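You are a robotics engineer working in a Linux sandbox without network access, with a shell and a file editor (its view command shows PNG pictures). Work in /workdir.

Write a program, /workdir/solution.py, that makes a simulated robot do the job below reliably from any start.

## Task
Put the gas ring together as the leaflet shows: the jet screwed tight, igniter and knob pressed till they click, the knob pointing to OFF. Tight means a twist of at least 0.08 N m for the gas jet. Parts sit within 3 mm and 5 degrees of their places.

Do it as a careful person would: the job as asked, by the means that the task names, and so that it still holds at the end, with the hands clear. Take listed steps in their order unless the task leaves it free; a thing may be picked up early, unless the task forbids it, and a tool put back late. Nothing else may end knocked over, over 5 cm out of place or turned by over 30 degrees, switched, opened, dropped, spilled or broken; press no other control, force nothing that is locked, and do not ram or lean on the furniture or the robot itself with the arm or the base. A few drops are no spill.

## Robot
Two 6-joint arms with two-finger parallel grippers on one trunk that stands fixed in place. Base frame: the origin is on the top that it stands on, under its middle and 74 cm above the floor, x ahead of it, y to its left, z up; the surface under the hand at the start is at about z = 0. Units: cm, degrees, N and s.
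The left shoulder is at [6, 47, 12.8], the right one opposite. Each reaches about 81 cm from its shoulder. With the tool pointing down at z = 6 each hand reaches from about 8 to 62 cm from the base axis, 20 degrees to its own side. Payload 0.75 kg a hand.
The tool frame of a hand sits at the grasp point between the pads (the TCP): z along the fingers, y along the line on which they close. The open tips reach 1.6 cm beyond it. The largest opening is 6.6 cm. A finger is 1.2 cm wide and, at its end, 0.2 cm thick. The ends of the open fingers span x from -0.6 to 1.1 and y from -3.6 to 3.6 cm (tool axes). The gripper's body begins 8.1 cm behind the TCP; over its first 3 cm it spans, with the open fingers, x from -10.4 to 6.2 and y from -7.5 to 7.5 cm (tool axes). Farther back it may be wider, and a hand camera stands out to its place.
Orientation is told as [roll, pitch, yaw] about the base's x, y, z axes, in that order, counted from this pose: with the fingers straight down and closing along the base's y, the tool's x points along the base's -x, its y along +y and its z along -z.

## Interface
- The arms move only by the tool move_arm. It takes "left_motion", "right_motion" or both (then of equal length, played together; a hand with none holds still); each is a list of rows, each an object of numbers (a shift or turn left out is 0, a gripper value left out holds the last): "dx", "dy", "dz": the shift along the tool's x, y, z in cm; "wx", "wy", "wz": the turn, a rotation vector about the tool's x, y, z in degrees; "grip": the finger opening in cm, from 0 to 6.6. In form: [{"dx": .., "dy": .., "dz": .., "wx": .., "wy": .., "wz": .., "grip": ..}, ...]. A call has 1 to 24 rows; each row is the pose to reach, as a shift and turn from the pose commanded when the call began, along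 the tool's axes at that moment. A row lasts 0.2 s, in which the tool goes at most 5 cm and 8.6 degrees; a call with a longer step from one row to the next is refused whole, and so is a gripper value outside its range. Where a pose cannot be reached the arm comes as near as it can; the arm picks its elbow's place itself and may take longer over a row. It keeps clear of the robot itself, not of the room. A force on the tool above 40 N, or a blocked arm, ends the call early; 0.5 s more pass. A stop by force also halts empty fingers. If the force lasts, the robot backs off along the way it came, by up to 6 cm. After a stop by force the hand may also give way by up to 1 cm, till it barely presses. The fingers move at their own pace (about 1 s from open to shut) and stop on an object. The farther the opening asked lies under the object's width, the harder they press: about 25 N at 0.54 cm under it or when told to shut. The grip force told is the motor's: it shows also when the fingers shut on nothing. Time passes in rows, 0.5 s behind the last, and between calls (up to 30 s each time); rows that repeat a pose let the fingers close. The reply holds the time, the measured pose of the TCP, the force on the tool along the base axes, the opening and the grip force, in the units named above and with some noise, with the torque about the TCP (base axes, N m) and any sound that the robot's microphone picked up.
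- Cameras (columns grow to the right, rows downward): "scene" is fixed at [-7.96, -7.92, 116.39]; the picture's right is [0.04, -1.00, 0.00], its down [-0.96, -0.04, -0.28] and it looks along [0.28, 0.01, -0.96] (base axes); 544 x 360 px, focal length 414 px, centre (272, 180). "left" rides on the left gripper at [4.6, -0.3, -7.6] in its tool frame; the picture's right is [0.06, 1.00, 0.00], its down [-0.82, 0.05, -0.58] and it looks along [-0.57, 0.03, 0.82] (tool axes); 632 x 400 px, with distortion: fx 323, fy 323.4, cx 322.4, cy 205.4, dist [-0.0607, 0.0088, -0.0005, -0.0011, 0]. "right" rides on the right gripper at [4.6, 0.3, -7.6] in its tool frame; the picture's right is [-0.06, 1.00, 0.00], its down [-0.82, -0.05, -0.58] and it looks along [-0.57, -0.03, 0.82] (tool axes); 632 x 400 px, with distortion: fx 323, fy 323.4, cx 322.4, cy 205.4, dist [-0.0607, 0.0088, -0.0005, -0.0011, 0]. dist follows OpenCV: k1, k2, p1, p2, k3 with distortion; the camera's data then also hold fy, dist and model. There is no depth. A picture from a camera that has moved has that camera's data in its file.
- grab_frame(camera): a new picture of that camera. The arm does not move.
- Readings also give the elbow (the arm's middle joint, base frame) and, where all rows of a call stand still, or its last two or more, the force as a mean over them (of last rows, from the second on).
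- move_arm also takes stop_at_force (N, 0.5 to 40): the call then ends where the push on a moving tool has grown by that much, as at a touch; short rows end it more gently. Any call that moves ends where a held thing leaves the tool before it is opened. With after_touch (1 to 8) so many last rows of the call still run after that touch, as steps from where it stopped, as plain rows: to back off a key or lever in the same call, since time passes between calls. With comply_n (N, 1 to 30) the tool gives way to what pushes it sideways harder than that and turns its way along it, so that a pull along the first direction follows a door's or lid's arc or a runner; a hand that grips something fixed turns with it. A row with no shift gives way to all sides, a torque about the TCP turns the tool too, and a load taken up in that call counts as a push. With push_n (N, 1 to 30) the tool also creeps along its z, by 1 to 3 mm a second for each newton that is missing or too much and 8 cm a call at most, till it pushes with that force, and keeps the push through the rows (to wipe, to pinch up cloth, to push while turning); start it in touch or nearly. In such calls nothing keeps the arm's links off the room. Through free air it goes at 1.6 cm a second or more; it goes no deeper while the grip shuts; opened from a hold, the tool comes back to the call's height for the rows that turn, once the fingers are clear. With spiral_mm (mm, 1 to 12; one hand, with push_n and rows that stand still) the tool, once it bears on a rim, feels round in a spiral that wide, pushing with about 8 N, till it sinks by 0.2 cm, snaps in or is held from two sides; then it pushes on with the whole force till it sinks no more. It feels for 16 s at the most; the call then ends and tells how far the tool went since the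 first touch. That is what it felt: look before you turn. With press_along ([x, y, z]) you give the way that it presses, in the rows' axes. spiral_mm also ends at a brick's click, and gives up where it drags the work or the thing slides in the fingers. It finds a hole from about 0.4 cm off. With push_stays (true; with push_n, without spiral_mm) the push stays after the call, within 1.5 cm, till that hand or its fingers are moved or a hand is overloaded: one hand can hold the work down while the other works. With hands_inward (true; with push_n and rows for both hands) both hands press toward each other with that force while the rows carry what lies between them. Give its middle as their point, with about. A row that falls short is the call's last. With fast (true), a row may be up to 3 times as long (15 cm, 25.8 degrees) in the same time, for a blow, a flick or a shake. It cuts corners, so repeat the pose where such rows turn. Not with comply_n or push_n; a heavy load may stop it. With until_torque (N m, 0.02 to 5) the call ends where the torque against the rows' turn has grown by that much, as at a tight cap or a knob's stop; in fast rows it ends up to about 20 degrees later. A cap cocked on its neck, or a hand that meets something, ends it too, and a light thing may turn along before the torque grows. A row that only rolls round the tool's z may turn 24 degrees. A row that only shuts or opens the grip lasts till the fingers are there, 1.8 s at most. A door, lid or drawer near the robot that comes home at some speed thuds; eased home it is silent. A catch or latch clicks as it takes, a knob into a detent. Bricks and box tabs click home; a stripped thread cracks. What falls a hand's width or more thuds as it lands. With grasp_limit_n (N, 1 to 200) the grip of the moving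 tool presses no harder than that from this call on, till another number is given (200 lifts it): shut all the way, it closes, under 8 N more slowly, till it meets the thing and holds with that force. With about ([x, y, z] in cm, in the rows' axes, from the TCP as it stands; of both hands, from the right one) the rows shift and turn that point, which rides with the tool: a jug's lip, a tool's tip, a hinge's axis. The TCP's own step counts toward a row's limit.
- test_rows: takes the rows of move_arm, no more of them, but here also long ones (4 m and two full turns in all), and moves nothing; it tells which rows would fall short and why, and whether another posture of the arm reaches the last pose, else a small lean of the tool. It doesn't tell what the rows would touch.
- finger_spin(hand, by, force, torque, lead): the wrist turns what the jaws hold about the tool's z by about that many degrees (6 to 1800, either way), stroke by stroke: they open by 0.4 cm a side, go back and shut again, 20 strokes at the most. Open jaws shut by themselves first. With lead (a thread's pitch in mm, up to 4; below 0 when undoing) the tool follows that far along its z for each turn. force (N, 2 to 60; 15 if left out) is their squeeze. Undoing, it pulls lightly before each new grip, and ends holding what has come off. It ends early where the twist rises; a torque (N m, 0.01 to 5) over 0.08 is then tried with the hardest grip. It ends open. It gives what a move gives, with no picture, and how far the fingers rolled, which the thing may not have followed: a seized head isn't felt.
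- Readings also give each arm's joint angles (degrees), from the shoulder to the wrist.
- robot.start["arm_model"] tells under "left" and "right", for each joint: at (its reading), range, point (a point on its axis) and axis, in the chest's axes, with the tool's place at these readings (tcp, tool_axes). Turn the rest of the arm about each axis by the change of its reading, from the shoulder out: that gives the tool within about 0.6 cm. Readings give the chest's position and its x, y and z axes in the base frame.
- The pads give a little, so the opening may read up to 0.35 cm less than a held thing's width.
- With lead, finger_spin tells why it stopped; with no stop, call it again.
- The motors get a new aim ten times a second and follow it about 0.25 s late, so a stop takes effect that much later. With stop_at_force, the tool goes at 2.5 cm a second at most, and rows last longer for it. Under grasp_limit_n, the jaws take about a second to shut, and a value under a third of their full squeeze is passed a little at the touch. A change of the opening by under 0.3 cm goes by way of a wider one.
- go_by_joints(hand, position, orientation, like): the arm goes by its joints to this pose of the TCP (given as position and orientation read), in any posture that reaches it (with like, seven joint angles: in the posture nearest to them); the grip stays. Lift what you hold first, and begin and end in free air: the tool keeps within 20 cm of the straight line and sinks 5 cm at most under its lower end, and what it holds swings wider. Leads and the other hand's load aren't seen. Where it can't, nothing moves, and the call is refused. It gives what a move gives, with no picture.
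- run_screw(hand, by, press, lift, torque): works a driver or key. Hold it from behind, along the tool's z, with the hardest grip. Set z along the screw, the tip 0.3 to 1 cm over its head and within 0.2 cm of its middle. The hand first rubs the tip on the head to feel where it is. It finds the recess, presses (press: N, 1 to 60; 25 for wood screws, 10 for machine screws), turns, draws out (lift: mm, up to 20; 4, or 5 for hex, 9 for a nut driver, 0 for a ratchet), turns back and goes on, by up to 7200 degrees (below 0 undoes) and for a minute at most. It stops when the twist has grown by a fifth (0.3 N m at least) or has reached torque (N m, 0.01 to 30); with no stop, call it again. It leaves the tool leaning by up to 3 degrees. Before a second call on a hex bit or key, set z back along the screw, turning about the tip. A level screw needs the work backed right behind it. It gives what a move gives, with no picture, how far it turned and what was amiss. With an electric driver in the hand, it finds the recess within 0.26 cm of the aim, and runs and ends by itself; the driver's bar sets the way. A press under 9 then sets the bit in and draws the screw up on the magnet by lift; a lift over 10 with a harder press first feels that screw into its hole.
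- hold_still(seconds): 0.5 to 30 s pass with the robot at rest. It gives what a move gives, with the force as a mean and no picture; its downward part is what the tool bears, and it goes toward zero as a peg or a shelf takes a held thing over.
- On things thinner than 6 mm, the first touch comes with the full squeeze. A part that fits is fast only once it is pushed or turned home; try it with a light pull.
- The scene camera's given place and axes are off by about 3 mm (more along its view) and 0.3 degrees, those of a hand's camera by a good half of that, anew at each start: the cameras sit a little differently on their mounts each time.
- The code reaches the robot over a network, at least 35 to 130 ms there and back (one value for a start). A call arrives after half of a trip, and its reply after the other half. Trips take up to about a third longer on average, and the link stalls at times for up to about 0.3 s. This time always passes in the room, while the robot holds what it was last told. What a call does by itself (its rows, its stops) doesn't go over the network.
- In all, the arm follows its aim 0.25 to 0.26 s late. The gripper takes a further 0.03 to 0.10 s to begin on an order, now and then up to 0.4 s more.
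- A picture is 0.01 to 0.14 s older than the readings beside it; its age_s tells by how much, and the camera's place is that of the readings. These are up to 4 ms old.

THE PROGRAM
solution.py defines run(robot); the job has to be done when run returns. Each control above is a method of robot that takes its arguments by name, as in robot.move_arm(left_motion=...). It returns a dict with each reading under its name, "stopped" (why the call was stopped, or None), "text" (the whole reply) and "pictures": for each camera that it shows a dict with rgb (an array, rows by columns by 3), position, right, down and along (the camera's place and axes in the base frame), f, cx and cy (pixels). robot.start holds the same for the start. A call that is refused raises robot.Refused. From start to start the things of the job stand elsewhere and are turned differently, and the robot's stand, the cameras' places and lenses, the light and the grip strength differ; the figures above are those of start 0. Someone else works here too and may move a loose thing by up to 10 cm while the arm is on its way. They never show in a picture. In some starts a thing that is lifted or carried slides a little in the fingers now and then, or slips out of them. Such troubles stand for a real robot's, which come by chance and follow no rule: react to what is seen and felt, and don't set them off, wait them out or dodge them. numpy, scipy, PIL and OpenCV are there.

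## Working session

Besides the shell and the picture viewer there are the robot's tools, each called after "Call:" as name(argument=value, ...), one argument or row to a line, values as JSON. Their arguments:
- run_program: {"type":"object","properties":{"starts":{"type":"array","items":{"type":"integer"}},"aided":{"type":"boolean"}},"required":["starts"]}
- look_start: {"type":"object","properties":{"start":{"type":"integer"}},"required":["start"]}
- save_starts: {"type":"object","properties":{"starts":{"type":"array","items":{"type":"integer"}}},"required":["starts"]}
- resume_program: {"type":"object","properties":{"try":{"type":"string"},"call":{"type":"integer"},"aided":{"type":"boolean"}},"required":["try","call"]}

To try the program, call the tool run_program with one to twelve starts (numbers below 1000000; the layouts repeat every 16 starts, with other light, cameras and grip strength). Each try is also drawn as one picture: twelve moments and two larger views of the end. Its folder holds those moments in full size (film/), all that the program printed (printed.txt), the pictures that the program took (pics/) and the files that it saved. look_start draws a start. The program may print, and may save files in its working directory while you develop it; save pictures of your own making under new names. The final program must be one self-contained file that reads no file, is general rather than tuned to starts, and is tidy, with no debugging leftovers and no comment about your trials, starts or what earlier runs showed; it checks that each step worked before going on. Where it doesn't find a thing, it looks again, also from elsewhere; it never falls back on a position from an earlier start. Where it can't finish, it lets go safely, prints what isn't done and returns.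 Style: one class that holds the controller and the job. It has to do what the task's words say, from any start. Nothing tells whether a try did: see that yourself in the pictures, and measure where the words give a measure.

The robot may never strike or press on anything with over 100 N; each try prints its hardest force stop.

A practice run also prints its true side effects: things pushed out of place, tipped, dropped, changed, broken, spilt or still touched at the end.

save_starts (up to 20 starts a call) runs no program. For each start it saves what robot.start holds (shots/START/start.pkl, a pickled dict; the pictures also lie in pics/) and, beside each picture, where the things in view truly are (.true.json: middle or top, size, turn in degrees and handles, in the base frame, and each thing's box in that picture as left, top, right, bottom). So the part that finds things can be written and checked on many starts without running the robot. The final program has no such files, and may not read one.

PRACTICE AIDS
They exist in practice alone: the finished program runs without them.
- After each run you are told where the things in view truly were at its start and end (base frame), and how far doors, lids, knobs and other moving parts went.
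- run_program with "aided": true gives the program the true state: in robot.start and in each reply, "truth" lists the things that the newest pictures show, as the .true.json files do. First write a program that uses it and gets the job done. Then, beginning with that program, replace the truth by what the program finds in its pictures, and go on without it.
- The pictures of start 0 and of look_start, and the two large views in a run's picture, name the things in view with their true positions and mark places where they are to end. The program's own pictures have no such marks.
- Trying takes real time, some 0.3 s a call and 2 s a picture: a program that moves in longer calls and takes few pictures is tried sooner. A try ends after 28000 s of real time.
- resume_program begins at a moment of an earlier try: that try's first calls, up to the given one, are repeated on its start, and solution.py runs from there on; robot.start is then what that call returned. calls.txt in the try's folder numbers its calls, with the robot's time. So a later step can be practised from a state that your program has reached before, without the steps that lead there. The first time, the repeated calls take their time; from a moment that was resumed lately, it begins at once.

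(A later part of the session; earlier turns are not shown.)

View /workdir/v/a.png

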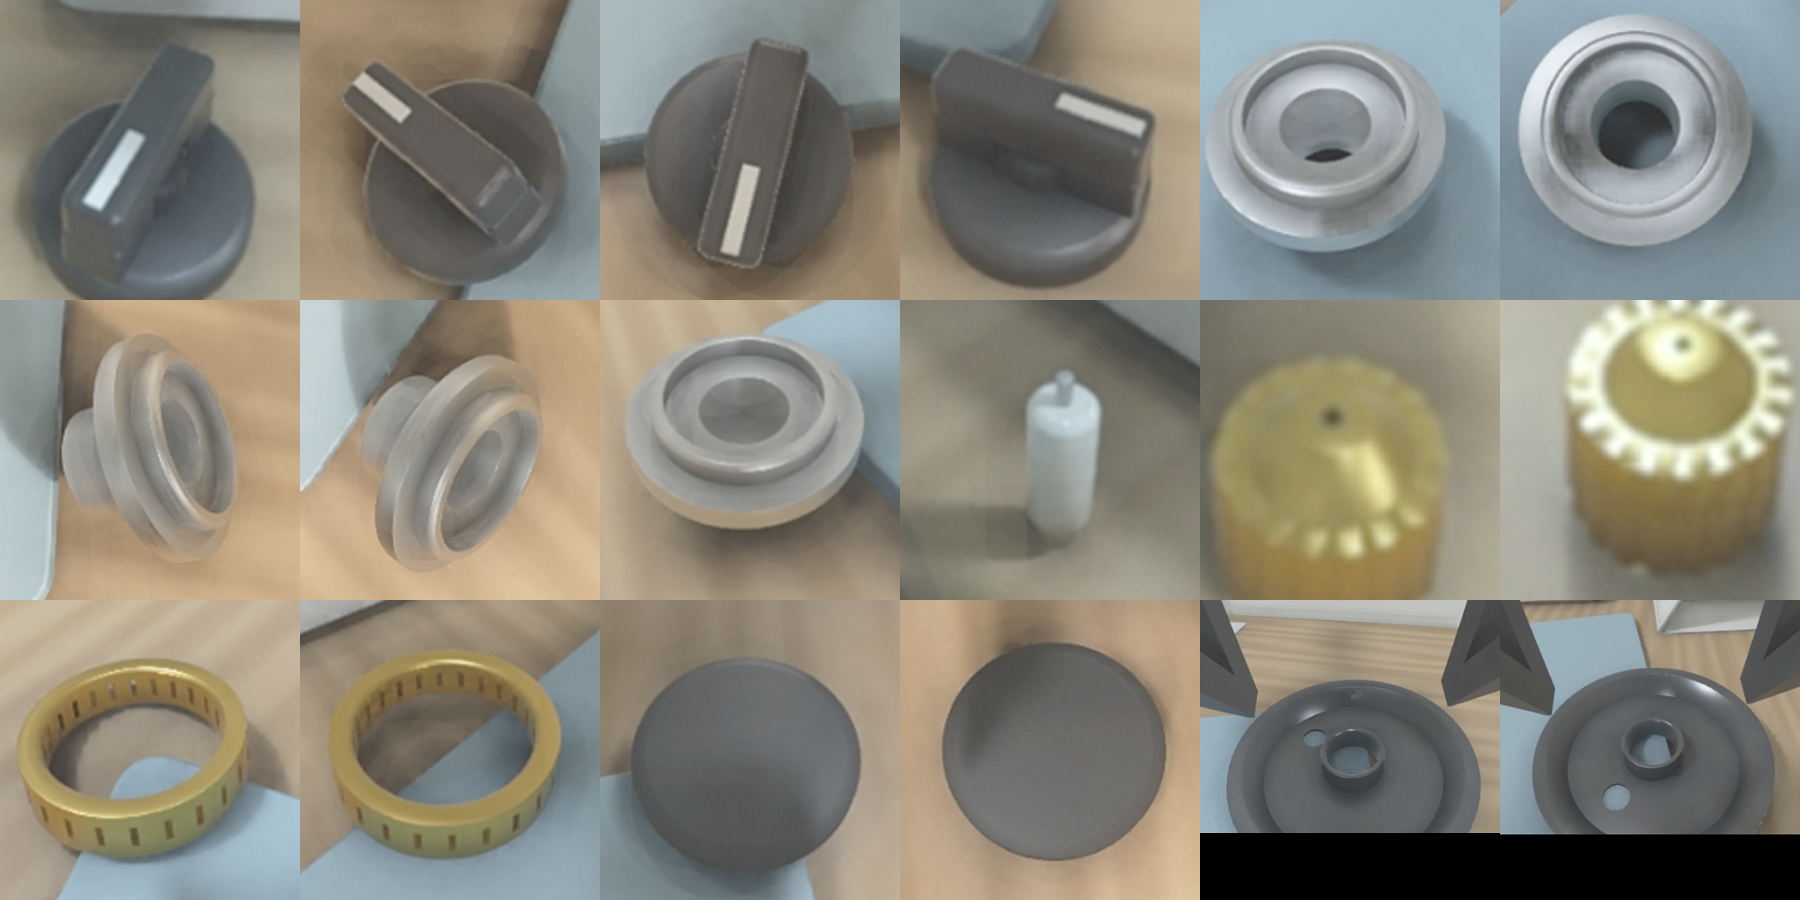

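View /workdir/v/b.png

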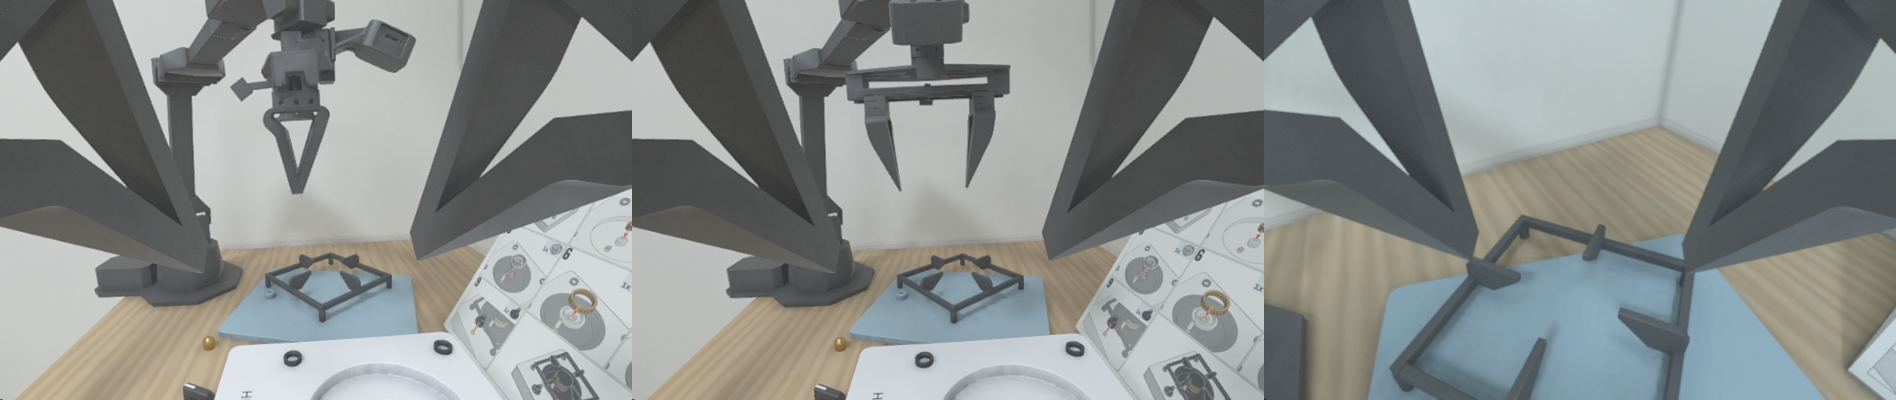

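```bash
cd /workdir && ls && wc -l src/*.py *.py && cat src/a_geom.py
```

```text
__pycache__
ba0.pkl
ba0.py
baseP.pkl
basefits.pkl
basefits2.pkl
dev.py
exp.py
lib0.py
lib1.py
mont.py
mount.pkl
pics
runs
shapefit.py
shots
solution.py
src
start0
t1.py
t2.py
t3.py
t4.py
t5.py
t6.py
t7.py
t8.py
t9.py
v
  257 src/a_geom.py
   54 src/b_kin.py
   52 src/c_models.py
  113 src/d_vision.py
  230 src/e_ctrl.py
   36 ba0.py
   27 dev.py
   48 exp.py
   29 lib0.py
   45 lib1.py
   15 mont.py
   34 shapefit.py
   28 solution.py
   28 t1.py
   25 t2.py
   26 t3.py
   35 t4.py
   13 t5.py
   13 t6.py
   30 t7.py
   30 t8.py
   14 t9.py
 1182 total
import itertools
import re
from types import SimpleNamespace as Record

import cv2
import numpy as np
from scipy.optimize import least_squares
from scipy.spatial import ConvexHull
from scipy.spatial.transform import Rotation

# ---------------------------------------------------------------- poses (4 x 4, cm)

EX, EY, EZ = np.eye(3)
TOOL_DOWN = np.diag([-1.0, 1.0, -1.0])


def unit(v):
    v = np.asarray(v, float)
    return v / np.maximum(np.linalg.norm(v, axis=-1, keepdims=True), 1e-12)


def pose(position=(0, 0, 0), axes=None):
    T = np.eye(4)
    T[:3, 3] = position
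    if axes is not None:
        T[:3, :3] = axes
    return T


def rotation(vector):
    """Matrix of a rotation vector given in degrees."""
    return cv2.Rodrigues(np.radians(np.asarray(vector, float)))[0]


def rotation_vector(R):
    return Rotation.from_matrix(R[:3, :3]).as_rotvec(degrees=True)


def turned(axis, degrees):
    return pose(axes=rotation(np.asarray(axis) * degrees))


def inverse(T):
    return pose(-T[:3, :3].T @ T[:3, 3], T[:3, :3].T)


def apply(T, points):
    return np.asarray(points, float) @ T[:3, :3].T + T[:3, 3]


def shifted(T, shift):
    return pose(T[:3, 3] + shift, T[:3, :3])


def nudged(T, step):
    """T shifted by step[:3] and turned about its own origin by step[3:], both along the outer axes."""
    return pose(T[:3, 3] + step[:3], rotation(step[3:]) @ T[:3, :3])


def difference(A, B):
    """The step that nudges B onto A."""
    return np.r_[A[:3, 3] - B[:3, 3], rotation_vector(A[:3, :3] @ B[:3, :3].T)]


def swing(a, b):
    """Smallest rotation that takes the direction a to b."""
    cross = np.cross(unit(a), unit(b))
    if np.linalg.norm(cross) < 1e-9:
        return np.eye(3) if np.dot(a, b) > 0 else rotation(180 * EX)
    return rotation(unit(cross) * angle_between(a, b))


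def angle_between(a, b):
    return float(np.degrees(np.arccos(np.clip(unit(a) @ unit(b), -1, 1))))


def wrap(degrees, period=360):
    return (degrees + period / 2) % period - period / 2


def heading(v):
    return float(np.degrees(np.arctan2(v[1], v[0])))


def tool_axes(roll_pitch_yaw):
    return Rotation.from_euler("xyz", roll_pitch_yaw, degrees=True).as_matrix() @ TOOL_DOWN


# ---------------------------------------------------------------- cameras


def make_view(picture):
    """A picture with its lens and its pose T (x right, y down, z along the view)."""
    axes = np.array([picture["right"], picture["down"], picture["along"]], float).T
    u, _, vt = np.linalg.svd(axes)
    lens = np.array([[picture["f"], 0, picture["cx"]], [0, picture.get("fy", picture["f"]), picture["cy"]], [0, 0, 1.0]])
    rgb = np.asarray(picture["rgb"])[..., :3].astype(np.float32)
    return Record(T=pose(picture["position"], u @ vt), lens=lens, rgb=rgb, free=np.ones(rgb.shape[:2], np.float32),
                  dist=np.array(picture.get("dist", np.zeros(5)), float), slopes={})


def to_pixels(view, points):
    """Pixels of points given in the camera's frame; points far outside the view are sent off the picture."""
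    z = np.maximum(points[..., 2], 1e-3)
    x, y = points[..., 0] / z, points[..., 1] / z
    k1, k2, p1, p2, k3 = view.dist
    r2 = np.minimum(x * x + y * y, 3.0)
    radial = 1 + r2 * (k1 + r2 * (k2 + r2 * k3))
    x, y = x * radial + 2 * p1 * x * y + p2 * (r2 + 2 * x * x), y * radial + p1 * (r2 + 2 * y * y) + 2 * p2 * x * y
    uv = np.stack([view.lens[0, 0] * x + view.lens[0, 2], view.lens[1, 1] * y + view.lens[1, 2]], -1)
    return np.where(((points[..., 2] > 0.5) & (r2 < 3.0))[..., None], uv, -1e4)


def project(view, points):
    return to_pixels(view, apply(inverse(view.T), points))


def camera_rays(view, pixels):
    flat = cv2.undistortPoints(np.asarray(pixels, float).reshape(-1, 1, 2), view.lens, view.dist)[:, 0]
    return unit(np.c_[flat, np.ones(len(flat))])


def on_level(view, pixels, z):
    """Where the rays through these pixels meet the level z."""
    rays = camera_rays(view, pixels) @ view.T[:3, :3].T
    return view.T[:3, 3] + rays * ((z - view.T[2, 3]) / np.minimum(rays[:, 2], -1e-3))[:, None]


def sample(image, pixels):
    """Bilinear values at pixels (any shape, last axis u, v); zero off the picture."""
    pixels = np.asarray(pixels, np.float32)
    flat = pixels.reshape(-1, 2)
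    count = len(flat)
    width = min(max(count, 1), 4096)
    padded = np.zeros((max(-(-count // width), 1) * width, 2), np.float32)
    padded[:count] = flat
    values = cv2.remap(image, padded.reshape(-1, width, 2), None, cv2.INTER_LINEAR)
    return values.reshape(len(padded), -1)[:count].reshape(pixels.shape[:-1] + image.shape[2:])


# ---------------------------------------------------------------- solids


def lathe(colour, profile, at=(0, 0), rims=None, outlined=True):
    """Solid of revolution about a vertical axis; profile runs from the bottom round the outside to the top.
    rims lists the profile's corners that make edges worth matching (all, if left out)."""
    profile = np.array(profile, float)
    rims = [i for i in (range(len(profile)) if rims is None else rims) if profile[i, 0] > 0]
    return Record(colour=colour, profile=profile, at=np.array([at[0], at[1], 0.0]), rims=rims, outlined=outlined, faces=None)


def block(colour, corners, lines=None):
    """Convex solid round these corners; lines are its edges worth matching (all, if left out)."""
    corners = np.array(corners, float)
    hull = ConvexHull(corners)
    if lines is None:
        lines = [corners[np.intersect1d(hull.simplices[a], hull.simplices[b])]
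                 for a, near in enumerate(hull.neighbors) for b in near
                 if a < b and hull.equations[a, :3] @ hull.equations[b, :3] < 0.99]
    planes = np.unique(hull.equations.round(7), axis=0)
    return Record(colour=colour, profile=None, corners=corners, faces=(planes[:, :3], -planes[:, 3]),
                  lines=np.array(lines, float).reshape(-1, 2, 3))


def upright(outline, low, high):
    return [(x, y, z) for z in (low, high) for x, y in outline]


def loop(outline, z):
    return [((*a, z), (*b, z)) for a, b in zip(outline, outline[1:] + outline[:1])]


def rectangle(x0, x1, y0, y1):
    return [(x0, y0), (x1, y0), (x1, y1), (x0, y1)]


def cast(solids, origin, rays):
    """Distance to the first surface along each ray, and the number of the solid met (-1 for none)."""
    nearest, which = np.full(len(rays), np.inf), np.full(len(rays), -1)
    with np.errstate(all="ignore"):
        for number, solid in enumerate(solids):
            if solid.faces is not None:
                normals, offsets = solid.faces
                speed = rays @ normals.T
                t = (offsets - normals @ origin) / speed
                enter, leave = np.where(speed < 0, t, -np.inf).max(1), np.where(speed > 0, t, np.inf).min(1)
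                t = np.where((enter < leave) & (enter > 0), enter, np.inf)
            else:
                (r0, z0), (r1, z1) = solid.profile.T, np.roll(solid.profile, -1, 0).T
                z1 = np.where(np.abs(z1 - z0) < 1e-3, z0 + 1e-3, z1)
                slope, o = (r1 - r0) / (z1 - z0), origin - solid.at
                start, growth = r0 + slope * (o[2] - z0), rays[:, 2:] * slope
                a = np.sum(rays[:, :2] ** 2, 1)[:, None] - growth ** 2
                b = (rays[:, :2] @ o[:2])[:, None] - start * growth
                root = np.sqrt(b * b - a * (o[:2] @ o[:2] - start ** 2))
                t = np.stack([(-b - root) / a, (-b + root) / a])
                share = (o[2] + t * rays[:, 2:] - z0) / (z1 - z0)
                t = np.where((share >= 0) & (share <= 1) & (t > 0) & (r0 + r1 > 0), t, np.inf).min((0, 2))
            which = np.where(t < nearest, number, which)
            nearest = np.minimum(t, nearest)
    return nearest, which


def edge_candidates(solids, eye, spacing):
    """Points and directions along all creases and outlines of the solids, as seen from eye."""
    points, tangents, lines = [], [], []
    for solid in solids:
        if solid.faces is not None:
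            lines += list(solid.lines)
            continue
        for r, z in solid.profile[solid.rims]:
            a = np.linspace(0, 2 * np.pi, int(np.clip(2 * np.pi * r / spacing, 12, 90)), endpoint=False)
            points.append(solid.at + np.c_[r * np.cos(a), r * np.sin(a), np.full(len(a), z)])
            tangents.append(np.c_[-np.sin(a), np.cos(a), np.zeros(len(a))])
        o = eye - solid.at
        for (r0, z0), (r1, z1) in zip(solid.profile, np.roll(solid.profile, -1, 0)):
            if solid.outlined and z1 - z0 > 0.25 and r0 + r1 > 0:
                cosine = (r0 + (r1 - r0) / (z1 - z0) * (o[2] - z0)) / max(np.hypot(o[0], o[1]), 1e-6)
                if abs(cosine) < 1:
                    for a in np.arctan2(o[1], o[0]) + np.array([1, -1]) * np.arccos(cosine):
                        way = np.array([np.cos(a), np.sin(a), 0])
                        lines.append((solid.at + r0 * way + z0 * EZ, solid.at + r1 * way + z1 * EZ))
    for a, b in lines:
        count = int(np.clip(np.linalg.norm(b - a) / spacing, 1, 30))
        points.append(a + np.outer((np.arange(count) + 0.5) / count, b - a))
        tangents.append(np.tile(unit(b - a), (count, 1)))
    return np.vstack(points), np.vstack(tangents)


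def visible_edges(solids, view, in_camera, spacing=4.0, hiders=()):
    """Edge points of a thing (pose in_camera) that the view shows, with the picture's normal at each and the
    colours on its two sides ("" for background). hiders are (solids, pose in the camera) of things in the way."""
    back = inverse(in_camera)
    eye = back[:3, 3]
    pixel = max(np.linalg.norm(eye), 6.0) / view.lens[0, 0]
    points, tangents = edge_candidates(solids, eye, spacing * pixel)
    uv = to_pixels(view, apply(in_camera, points))
    along = to_pixels(view, apply(in_camera, points + 0.01 * tangents)) - uv
    keep = (sample(view.free, uv) > 0.99) & (np.linalg.norm(along, axis=1) > 0.002 / pixel)
    points, uv, along = points[keep], uv[keep], unit(along[keep])
    normals = np.c_[along[:, 1], -along[:, 0]]
    if not len(points):
        return Record(points=points, normals=normals, behind=np.array([], str), ahead=np.array([], str), open=np.zeros(0, bool))
    rays = camera_rays(view, np.vstack([uv + step * normals for step in (-0.15, 0.15, -1.2, 1.2)]))
    depth, which = (v.reshape(4, -1) for v in cast(solids, eye, rays @ back[:3, :3].T))
    distance = np.linalg.norm(points - eye, axis=1)
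    keep = depth[:2].min(0) > distance - 0.25 - 4 * pixel
    keep &= np.abs(depth[:2] - distance).min(0) < 0.35 + 4 * pixel
    for other, where in hiders:
        frame = inverse(where)
        for side in rays.reshape(4, -1, 3)[2:]:
            keep &= cast(other, frame[:3, 3], side @ frame[:3, :3].T)[0] > distance
    colours = np.array([solid.colour for solid in solids] + [""])[which[2:]]
    with np.errstate(invalid="ignore"):
        step = ~(np.abs(depth[0] - depth[1]) < 0.3)
    return Record(points=points[keep], normals=normals[keep], behind=colours[0, keep], ahead=colours[1, keep],
                  open=step[keep])
```

```bash
cd /workdir && cat src/b_kin.py src/c_models.py src/d_vision.py
```

```text
# ---------------------------------------------------------------- the arms

HANDS = ("left", "right")
SIDE = {"left": 1.0, "right": -1.0}
UPPER_ARM, FOREARM, HAND_LENGTH = np.array([6.0, 0.0, 30.0]), 30.0, 19.97
JOINT_LOW = np.array([-175.0, -104, 2, -175, -105, -175])
JOINT_HIGH = np.array([175.0, 70, 178, 175, 126, 175])


def shoulder(hand):
    return np.array([6.0, 47.0 * SIDE[hand], 12.8])


def arm_frames(hand, q):
    """Frames of the upper arm, the forearm, the rolled forearm, the wrist and the tool at the six joint angles q."""
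    s = -SIDE[hand]
    upper = pose(shoulder(hand)) @ turned(EZ, s * q[0]) @ turned(EY, q[1])
    fore = upper @ pose(UPPER_ARM) @ turned(EY, q[2])
    rolled = fore @ pose(FOREARM * EZ) @ turned(EZ, s * q[3])
    wrist = rolled @ turned(EY, q[4])
    return upper, fore, rolled, wrist, wrist @ turned(EZ, s * q[5]) @ pose(HAND_LENGTH * EZ)


def forward(hand, q):
    return arm_frames(hand, q)[-1]


def joints_for(hand, T):
    """Joint angles (elbow up, wrist not flipped) for a tool pose, or None beyond the arm's length."""
    s = -SIDE[hand]
    w = T[:3, 3] - HAND_LENGTH * T[:3, 2] - shoulder(hand)
    upper, span = np.linalg.norm(UPPER_ARM), np.linalg.norm(w)
    if not 2 < span < upper + FOREARM - 0.05:
        return None
    crank = np.degrees(np.arctan2(UPPER_ARM[0], UPPER_ARM[2]))
    at_shoulder = np.degrees(np.arccos((span ** 2 + upper ** 2 - FOREARM ** 2) / (2 * span * upper)))
    bend = np.degrees(np.arccos((span ** 2 - upper ** 2 - FOREARM ** 2) / (2 * upper * FOREARM)))
    q1, q2, q3 = heading(w), heading([w[2], np.hypot(w[0], w[1])]) - at_shoulder - crank, bend + crank
    M = (rotation(q1 * EZ) @ rotation((q2 + q3) * EY)).T @ T[:3, :3]
    q5 = np.degrees(np.arccos(np.clip(M[2, 2], -1, 1)))
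    return np.array([s * q1, q2, q3, s * heading(M[:2, 2]), q5, s * heading([-M[2, 0], M[2, 1]])])


def friction_band(hand, q):
    """Middle and half width of the band in which each joint rests beside its command (degrees):
    gravity pulls it off, and friction grows with that load."""
    upper, fore, rolled, wrist, tool = arm_frames(hand, q)
    outward, hang = np.cross(upper[:3, 1], EZ), np.cross(EZ, tool[:3, 2] - 0.25 * tool[:3, 0])
    elbow = 0.55 * fore[:3, 2] @ outward + 0.25 * tool[:3, 2] @ outward
    sag = np.array([0, 0.9 * np.sin(np.radians(q[1] + 11.3)) + 0.8 * elbow, elbow,
                    -0.55 * SIDE[hand] * hang @ rolled[:3, 2], 0.55 * hang @ wrist[:3, 1], 0])
    return sag, np.array([0.18, 0.25, 0.2, 0.18, 0.17, 0.2]) + 0.5 * np.abs(sag)


# ---------------------------------------------------------------- shapes of the hand and of the parts (cm)

CAMERA_MOUNT = {"left": pose((4.67, -0.27, -7.62), rotation((-28.12, -26.45, 83.61))),
                "right": pose((4.65, 0.27, -7.60), rotation((-26.90, -28.55, 90.18)))}


def finger_solids(width, knuckles=False):
    solids = []
    for side in (1, -1):
        c = np.array([(0.85, -0.01, 1.6), (-0.146, -0.01, 1.6), (0.85, 0.15, 1.6), (-0.146, 0.15, 1.6),
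                      (-3.106, 0.82, -6.5), (1.946, 2.684, -4.0), (-3.1, 2.7, -6.5), (1.9, 0.6, -4.0)])
        c = (c + (0, width / 2, 0)) * (1, side, 1)
        solids.append(block("black", c, [c[[0, 1]], c[[0, 2]], (c[1], (c[1] + 3 * c[4]) / 4), (c[2], (2 * c[2] + 3 * c[5]) / 5)]))
        if knuckles:
            corners = [(x, side * (width / 2 + y), z) for x, z, inner in ((2.5, -4.3, 0.4), (3.3, -5.4, 0.4), (3.3, -7.5, 0.6),
                                                                           (-3.1, -6.4, 0.81), (-3.1, -7.5, 0.9), (1.5, -3.6, 0.55))
                       for y in (inner, 4.2)]
            solids.append(block("black", corners, []))
    return solids


# The base's frame: on the table under the middle of the well, x away from the knob.
DECK, WELL_FLOOR, STUB_TOP, SOCKET_TOP, SPINDLE_TOP = 6.0, 4.57, 6.28, 5.36, 7.5
SOCKET_X, SPINDLE_X, FOOT = -3.69, -12.5, 8.2
BASE_OUTLINE = rectangle(-15.5, 10.5, -11.5, 11.5)


def base_solids():
    def arc(x, y, start):
        return [(x + 1.12 * np.cos(a), y + 1.12 * np.sin(a)) for a in np.radians(start + np.arange(0, 91, 30))]

    back, front = arc(9.29, -10.33, 270) + arc(9.29, 10.33, 0), arc(-14.36, 10.33, 90) + arc(-14.36, -10.33, 180)
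    mark = rectangle(-10.41, -9.86, -0.12, 0.12)
    decks = (back + [(7.2, 11.45), (7.2, -11.45)], front + [(-7.2, 11.45), (-7.2, -11.45)],
             rectangle(-7.2, 7.2, 7.2, 11.45), rectangle(-7.2, 7.2, -11.45, -7.2))
    return [
        block("white", upright(back + front, 0, WELL_FLOOR), loop(back + front, DECK)),
        lathe("white", [(7.09, WELL_FLOOR), (10.2, WELL_FLOOR), (10.2, DECK), (7.08, DECK)], rims=[0, 3], outlined=False),
        *(block("white", upright(deck, WELL_FLOOR, DECK), []) for deck in decks),
        lathe("steel", [(0, WELL_FLOOR), (1.09, WELL_FLOOR), (1.09, 5.47), (0, 5.47)]),
        lathe("brass", [(0, 5.47), (0.37, 5.47), (0.37, 6.2), (0.29, STUB_TOP), (0, STUB_TOP)]),
        lathe("brass", [(0.38, WELL_FLOOR), (0.585, WELL_FLOOR), (0.585, SOCKET_TOP), (0.38, SOCKET_TOP)], (SOCKET_X, 0), [0, 1, 2]),
        lathe("brass", [(0, DECK), (0.81, DECK), (0.81, 6.06), (0.295, 6.06), (0.295, 7.44), (0.175, 7.56), (0, 7.56)],
              (SPINDLE_X, 0), [1, 2, 4, 5]),
        block("red", upright(mark, DECK, DECK + 0.002), loop(mark, DECK + 0.002)),
        *(lathe("black", [(0.626, DECK), (0.993, DECK), (0.993, 6.5), (0.626, 6.5)], (x, y))
          for x in (FOOT, -FOOT) for y in (FOOT, -FOOT))]


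BASE = base_solids()


# ---------------------------------------------------------------- matching edges


def tones(rgb):
    """Log brightness, yellowness and redness."""
    r, g, b = np.moveaxis(np.log(rgb + 6), -1, 0)
    return (r + g + b) / 3, g - b, r - g


def ramp(value, low, high):
    return np.clip((value - low) / (high - low), 0, 1)


def edge_profiles(view, uv, edges, reach):
    """Strength of a fitting edge at whole-pixel steps (-reach .. reach) along the normal of each edge point."""
    steps = np.arange(-reach - 2, reach + 3.0)
    line = uv[:, None] + edges.normals[:, None] * steps[:, None]
    across = 0.8 * edges.normals[:, None, ::-1] * [1, -1]
    rgb = (sample(view.rgb, line - across) + sample(view.rgb, line) + sample(view.rgb, line + across)) / 3
    free = sample(view.free, line) > 0.99
    strength = np.linalg.norm(rgb[:, 3:-1] - rgb[:, 1:-3], axis=2)
    light, yellow, red = (tone[:, :-4] - tone[:, 4:] for tone in tones(rgb))
    gate = np.ones_like(strength)
    for colour, change in (("black", -2.5 * light), ("brass", 3 * yellow), ("red", 3 * red)):
        sign = ((edges.behind == colour).astype(float) - (edges.ahead == colour))[:, None]
        gate = np.where(sign != 0, ramp(sign * change, 0.1, 0.7), gate)
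    level = rgb.mean((1, 2))[:, None] + 40
    return strength, gate * (free[:, :-4] & free[:, 4:]) * np.tanh(3 * strength / level)


def find_edges(view, uv, edges, reach):
    """For each edge point the offset of the best edge along its normal, and how clear that edge is (0 to 1)."""
    strength, score = edge_profiles(view, uv, edges, reach + 1)
    before, here, after = strength[:, :-2], strength[:, 1:-1], strength[:, 2:]
    steps = np.arange(-reach, reach + 1.0)
    score = score[:, 1:-1] * ((here >= before) & (here > after))
    best = np.argmax(score * np.exp(-0.7 * (steps / reach) ** 2), 1)
    rows = np.arange(len(uv))
    a, b, c = before[rows, best], here[rows, best], after[rows, best]
    return steps[best] + np.clip(0.5 * (a - c) / np.minimum(a - 2 * b + c, -1e-6), -0.5, 0.5), score[rows, best]


def trust(edges):
    """Outlines between two colours count fully, creases within one colour little."""
    return np.where(edges.behind != edges.ahead, 1.0, np.where(edges.open, 0.35, 0.15))


def fit_edges(sights, start, prior, reaches=(8, 5, 3, 2), spacing=4.0):
    """Fits parameters to the pictures. Each sight is (view, solids, parameters -> pose in the camera, hiders);
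    prior(parameters) gives further residuals in standard deviations.
    Returns the parameters, their covariance, and for each sight the share and count of its outline that is matched."""
    x = np.array(start, float)
    for reach in reaches:
        found = []
        for view, solids, place, hiders in sights:
            edges = visible_edges(solids, view, place(x), spacing, hiders)
            uv = to_pixels(view, apply(place(x), edges.points))
            offset, score = find_edges(view, uv, edges, reach)
            found.append(Record(view=view, place=place, edges=edges, score=score, aim=uv + offset[:, None] * edges.normals))

        def misses(p):
            return [np.sum((to_pixels(f.view, apply(f.place(p), f.edges.points)) - f.aim) * f.edges.normals, 1) for f in found]

        weight = np.concatenate([f.score * trust(f.edges) for f in found]) / EDGE_NOISE ** 2
        for scale in (0.5 * reach, 0.3 * reach, 0.22 * reach):
            now, extra = np.concatenate(misses(x)), prior(x)
            slope = np.array([np.r_[np.concatenate(misses(x + d)) - now, prior(x + d) - extra] for d in 1e-3 * np.eye(len(x))]).T / 1e-3
            w = np.r_[weight * (2.0 / reach) / (1 + (now / scale) ** 2) ** 2, np.ones(len(extra))]
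            information = slope.T @ (slope * w[:, None]) + 1e-6 * np.eye(len(x))
            x = x - np.linalg.solve(information, slope.T @ (w * np.r_[now, extra]))
    shares = []
    for f, miss in zip(found, misses(x)):
        outline = trust(f.edges) == 1
        matched = outline & (np.abs(miss) < 1.0) & (f.score > 0.12)
        shares.append(Record(share=matched.sum() / max(outline.sum(), 1), count=int(matched.sum())))
    return x, np.linalg.inv(information), shares


EDGE_NOISE = 0.8


def tone_slopes(view, blur):
    if blur not in view.slopes:
        tone = np.dstack(tones(cv2.GaussianBlur(view.rgb, (0, 0), blur))).astype(np.float32)
        clear = cv2.erode(view.free, np.ones((2 * int(1.5 * blur + 1) + 1,) * 2, np.uint8))[..., None]
        view.slopes[blur] = [cv2.Sobel(tone, cv2.CV_32F, *way, scale=blur / 3.2) * clear for way in ((1, 0), (0, 1))]
    return view.slopes[blur]


def search_shift(view, solids, in_camera, radius, step=2.0, hiders=(), spacing=7.0):
    """Slides a thing's outline over the picture. Returns its score (0 to 1) and its pose at the best place."""
    edges = visible_edges(solids, view, in_camera, spacing, hiders)
    use = trust(edges) > 0.2
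    if use.sum() < 6:
        return 0.0, in_camera
    grid = np.arange(-int(radius / step), int(radius / step) + 1) * step
    shifts = np.array([(u, v) for u in grid for v in grid if np.hypot(u, v) <= radius + 1e-6])
    where = to_pixels(view, apply(in_camera, edges.points[use]))[:, None] + shifts
    along_u, along_v = (sample(slope, where) for slope in tone_slopes(view, 0.6 * step))
    normals = edges.normals[use]
    rise = along_u * normals[:, 0, None, None] + along_v * normals[:, 1, None, None]
    response = np.sqrt(rise ** 2 @ np.array([1.0, 6.0, 6.0]))
    for colour, change in (("black", 0.6 * rise[..., 0]), ("brass", -0.8 * rise[..., 1]), ("red", -rise[..., 2])):
        sign = ((edges.behind[use] == colour).astype(float) - (edges.ahead[use] == colour))[:, None]
        response = np.where(sign != 0, np.maximum(sign * change, 0), response)
    weight = trust(edges)[use]
    scores = weight @ np.tanh(3.5 * response) / weight.sum()
    best = int(np.argmax(scores))
    middle = np.median(where[:, len(shifts) // 2], 0)
    a, b = camera_rays(view, [middle, middle + shifts[best]])
    return float(scores[best]), pose(axes=swing(a, b)) @ in_camera
```

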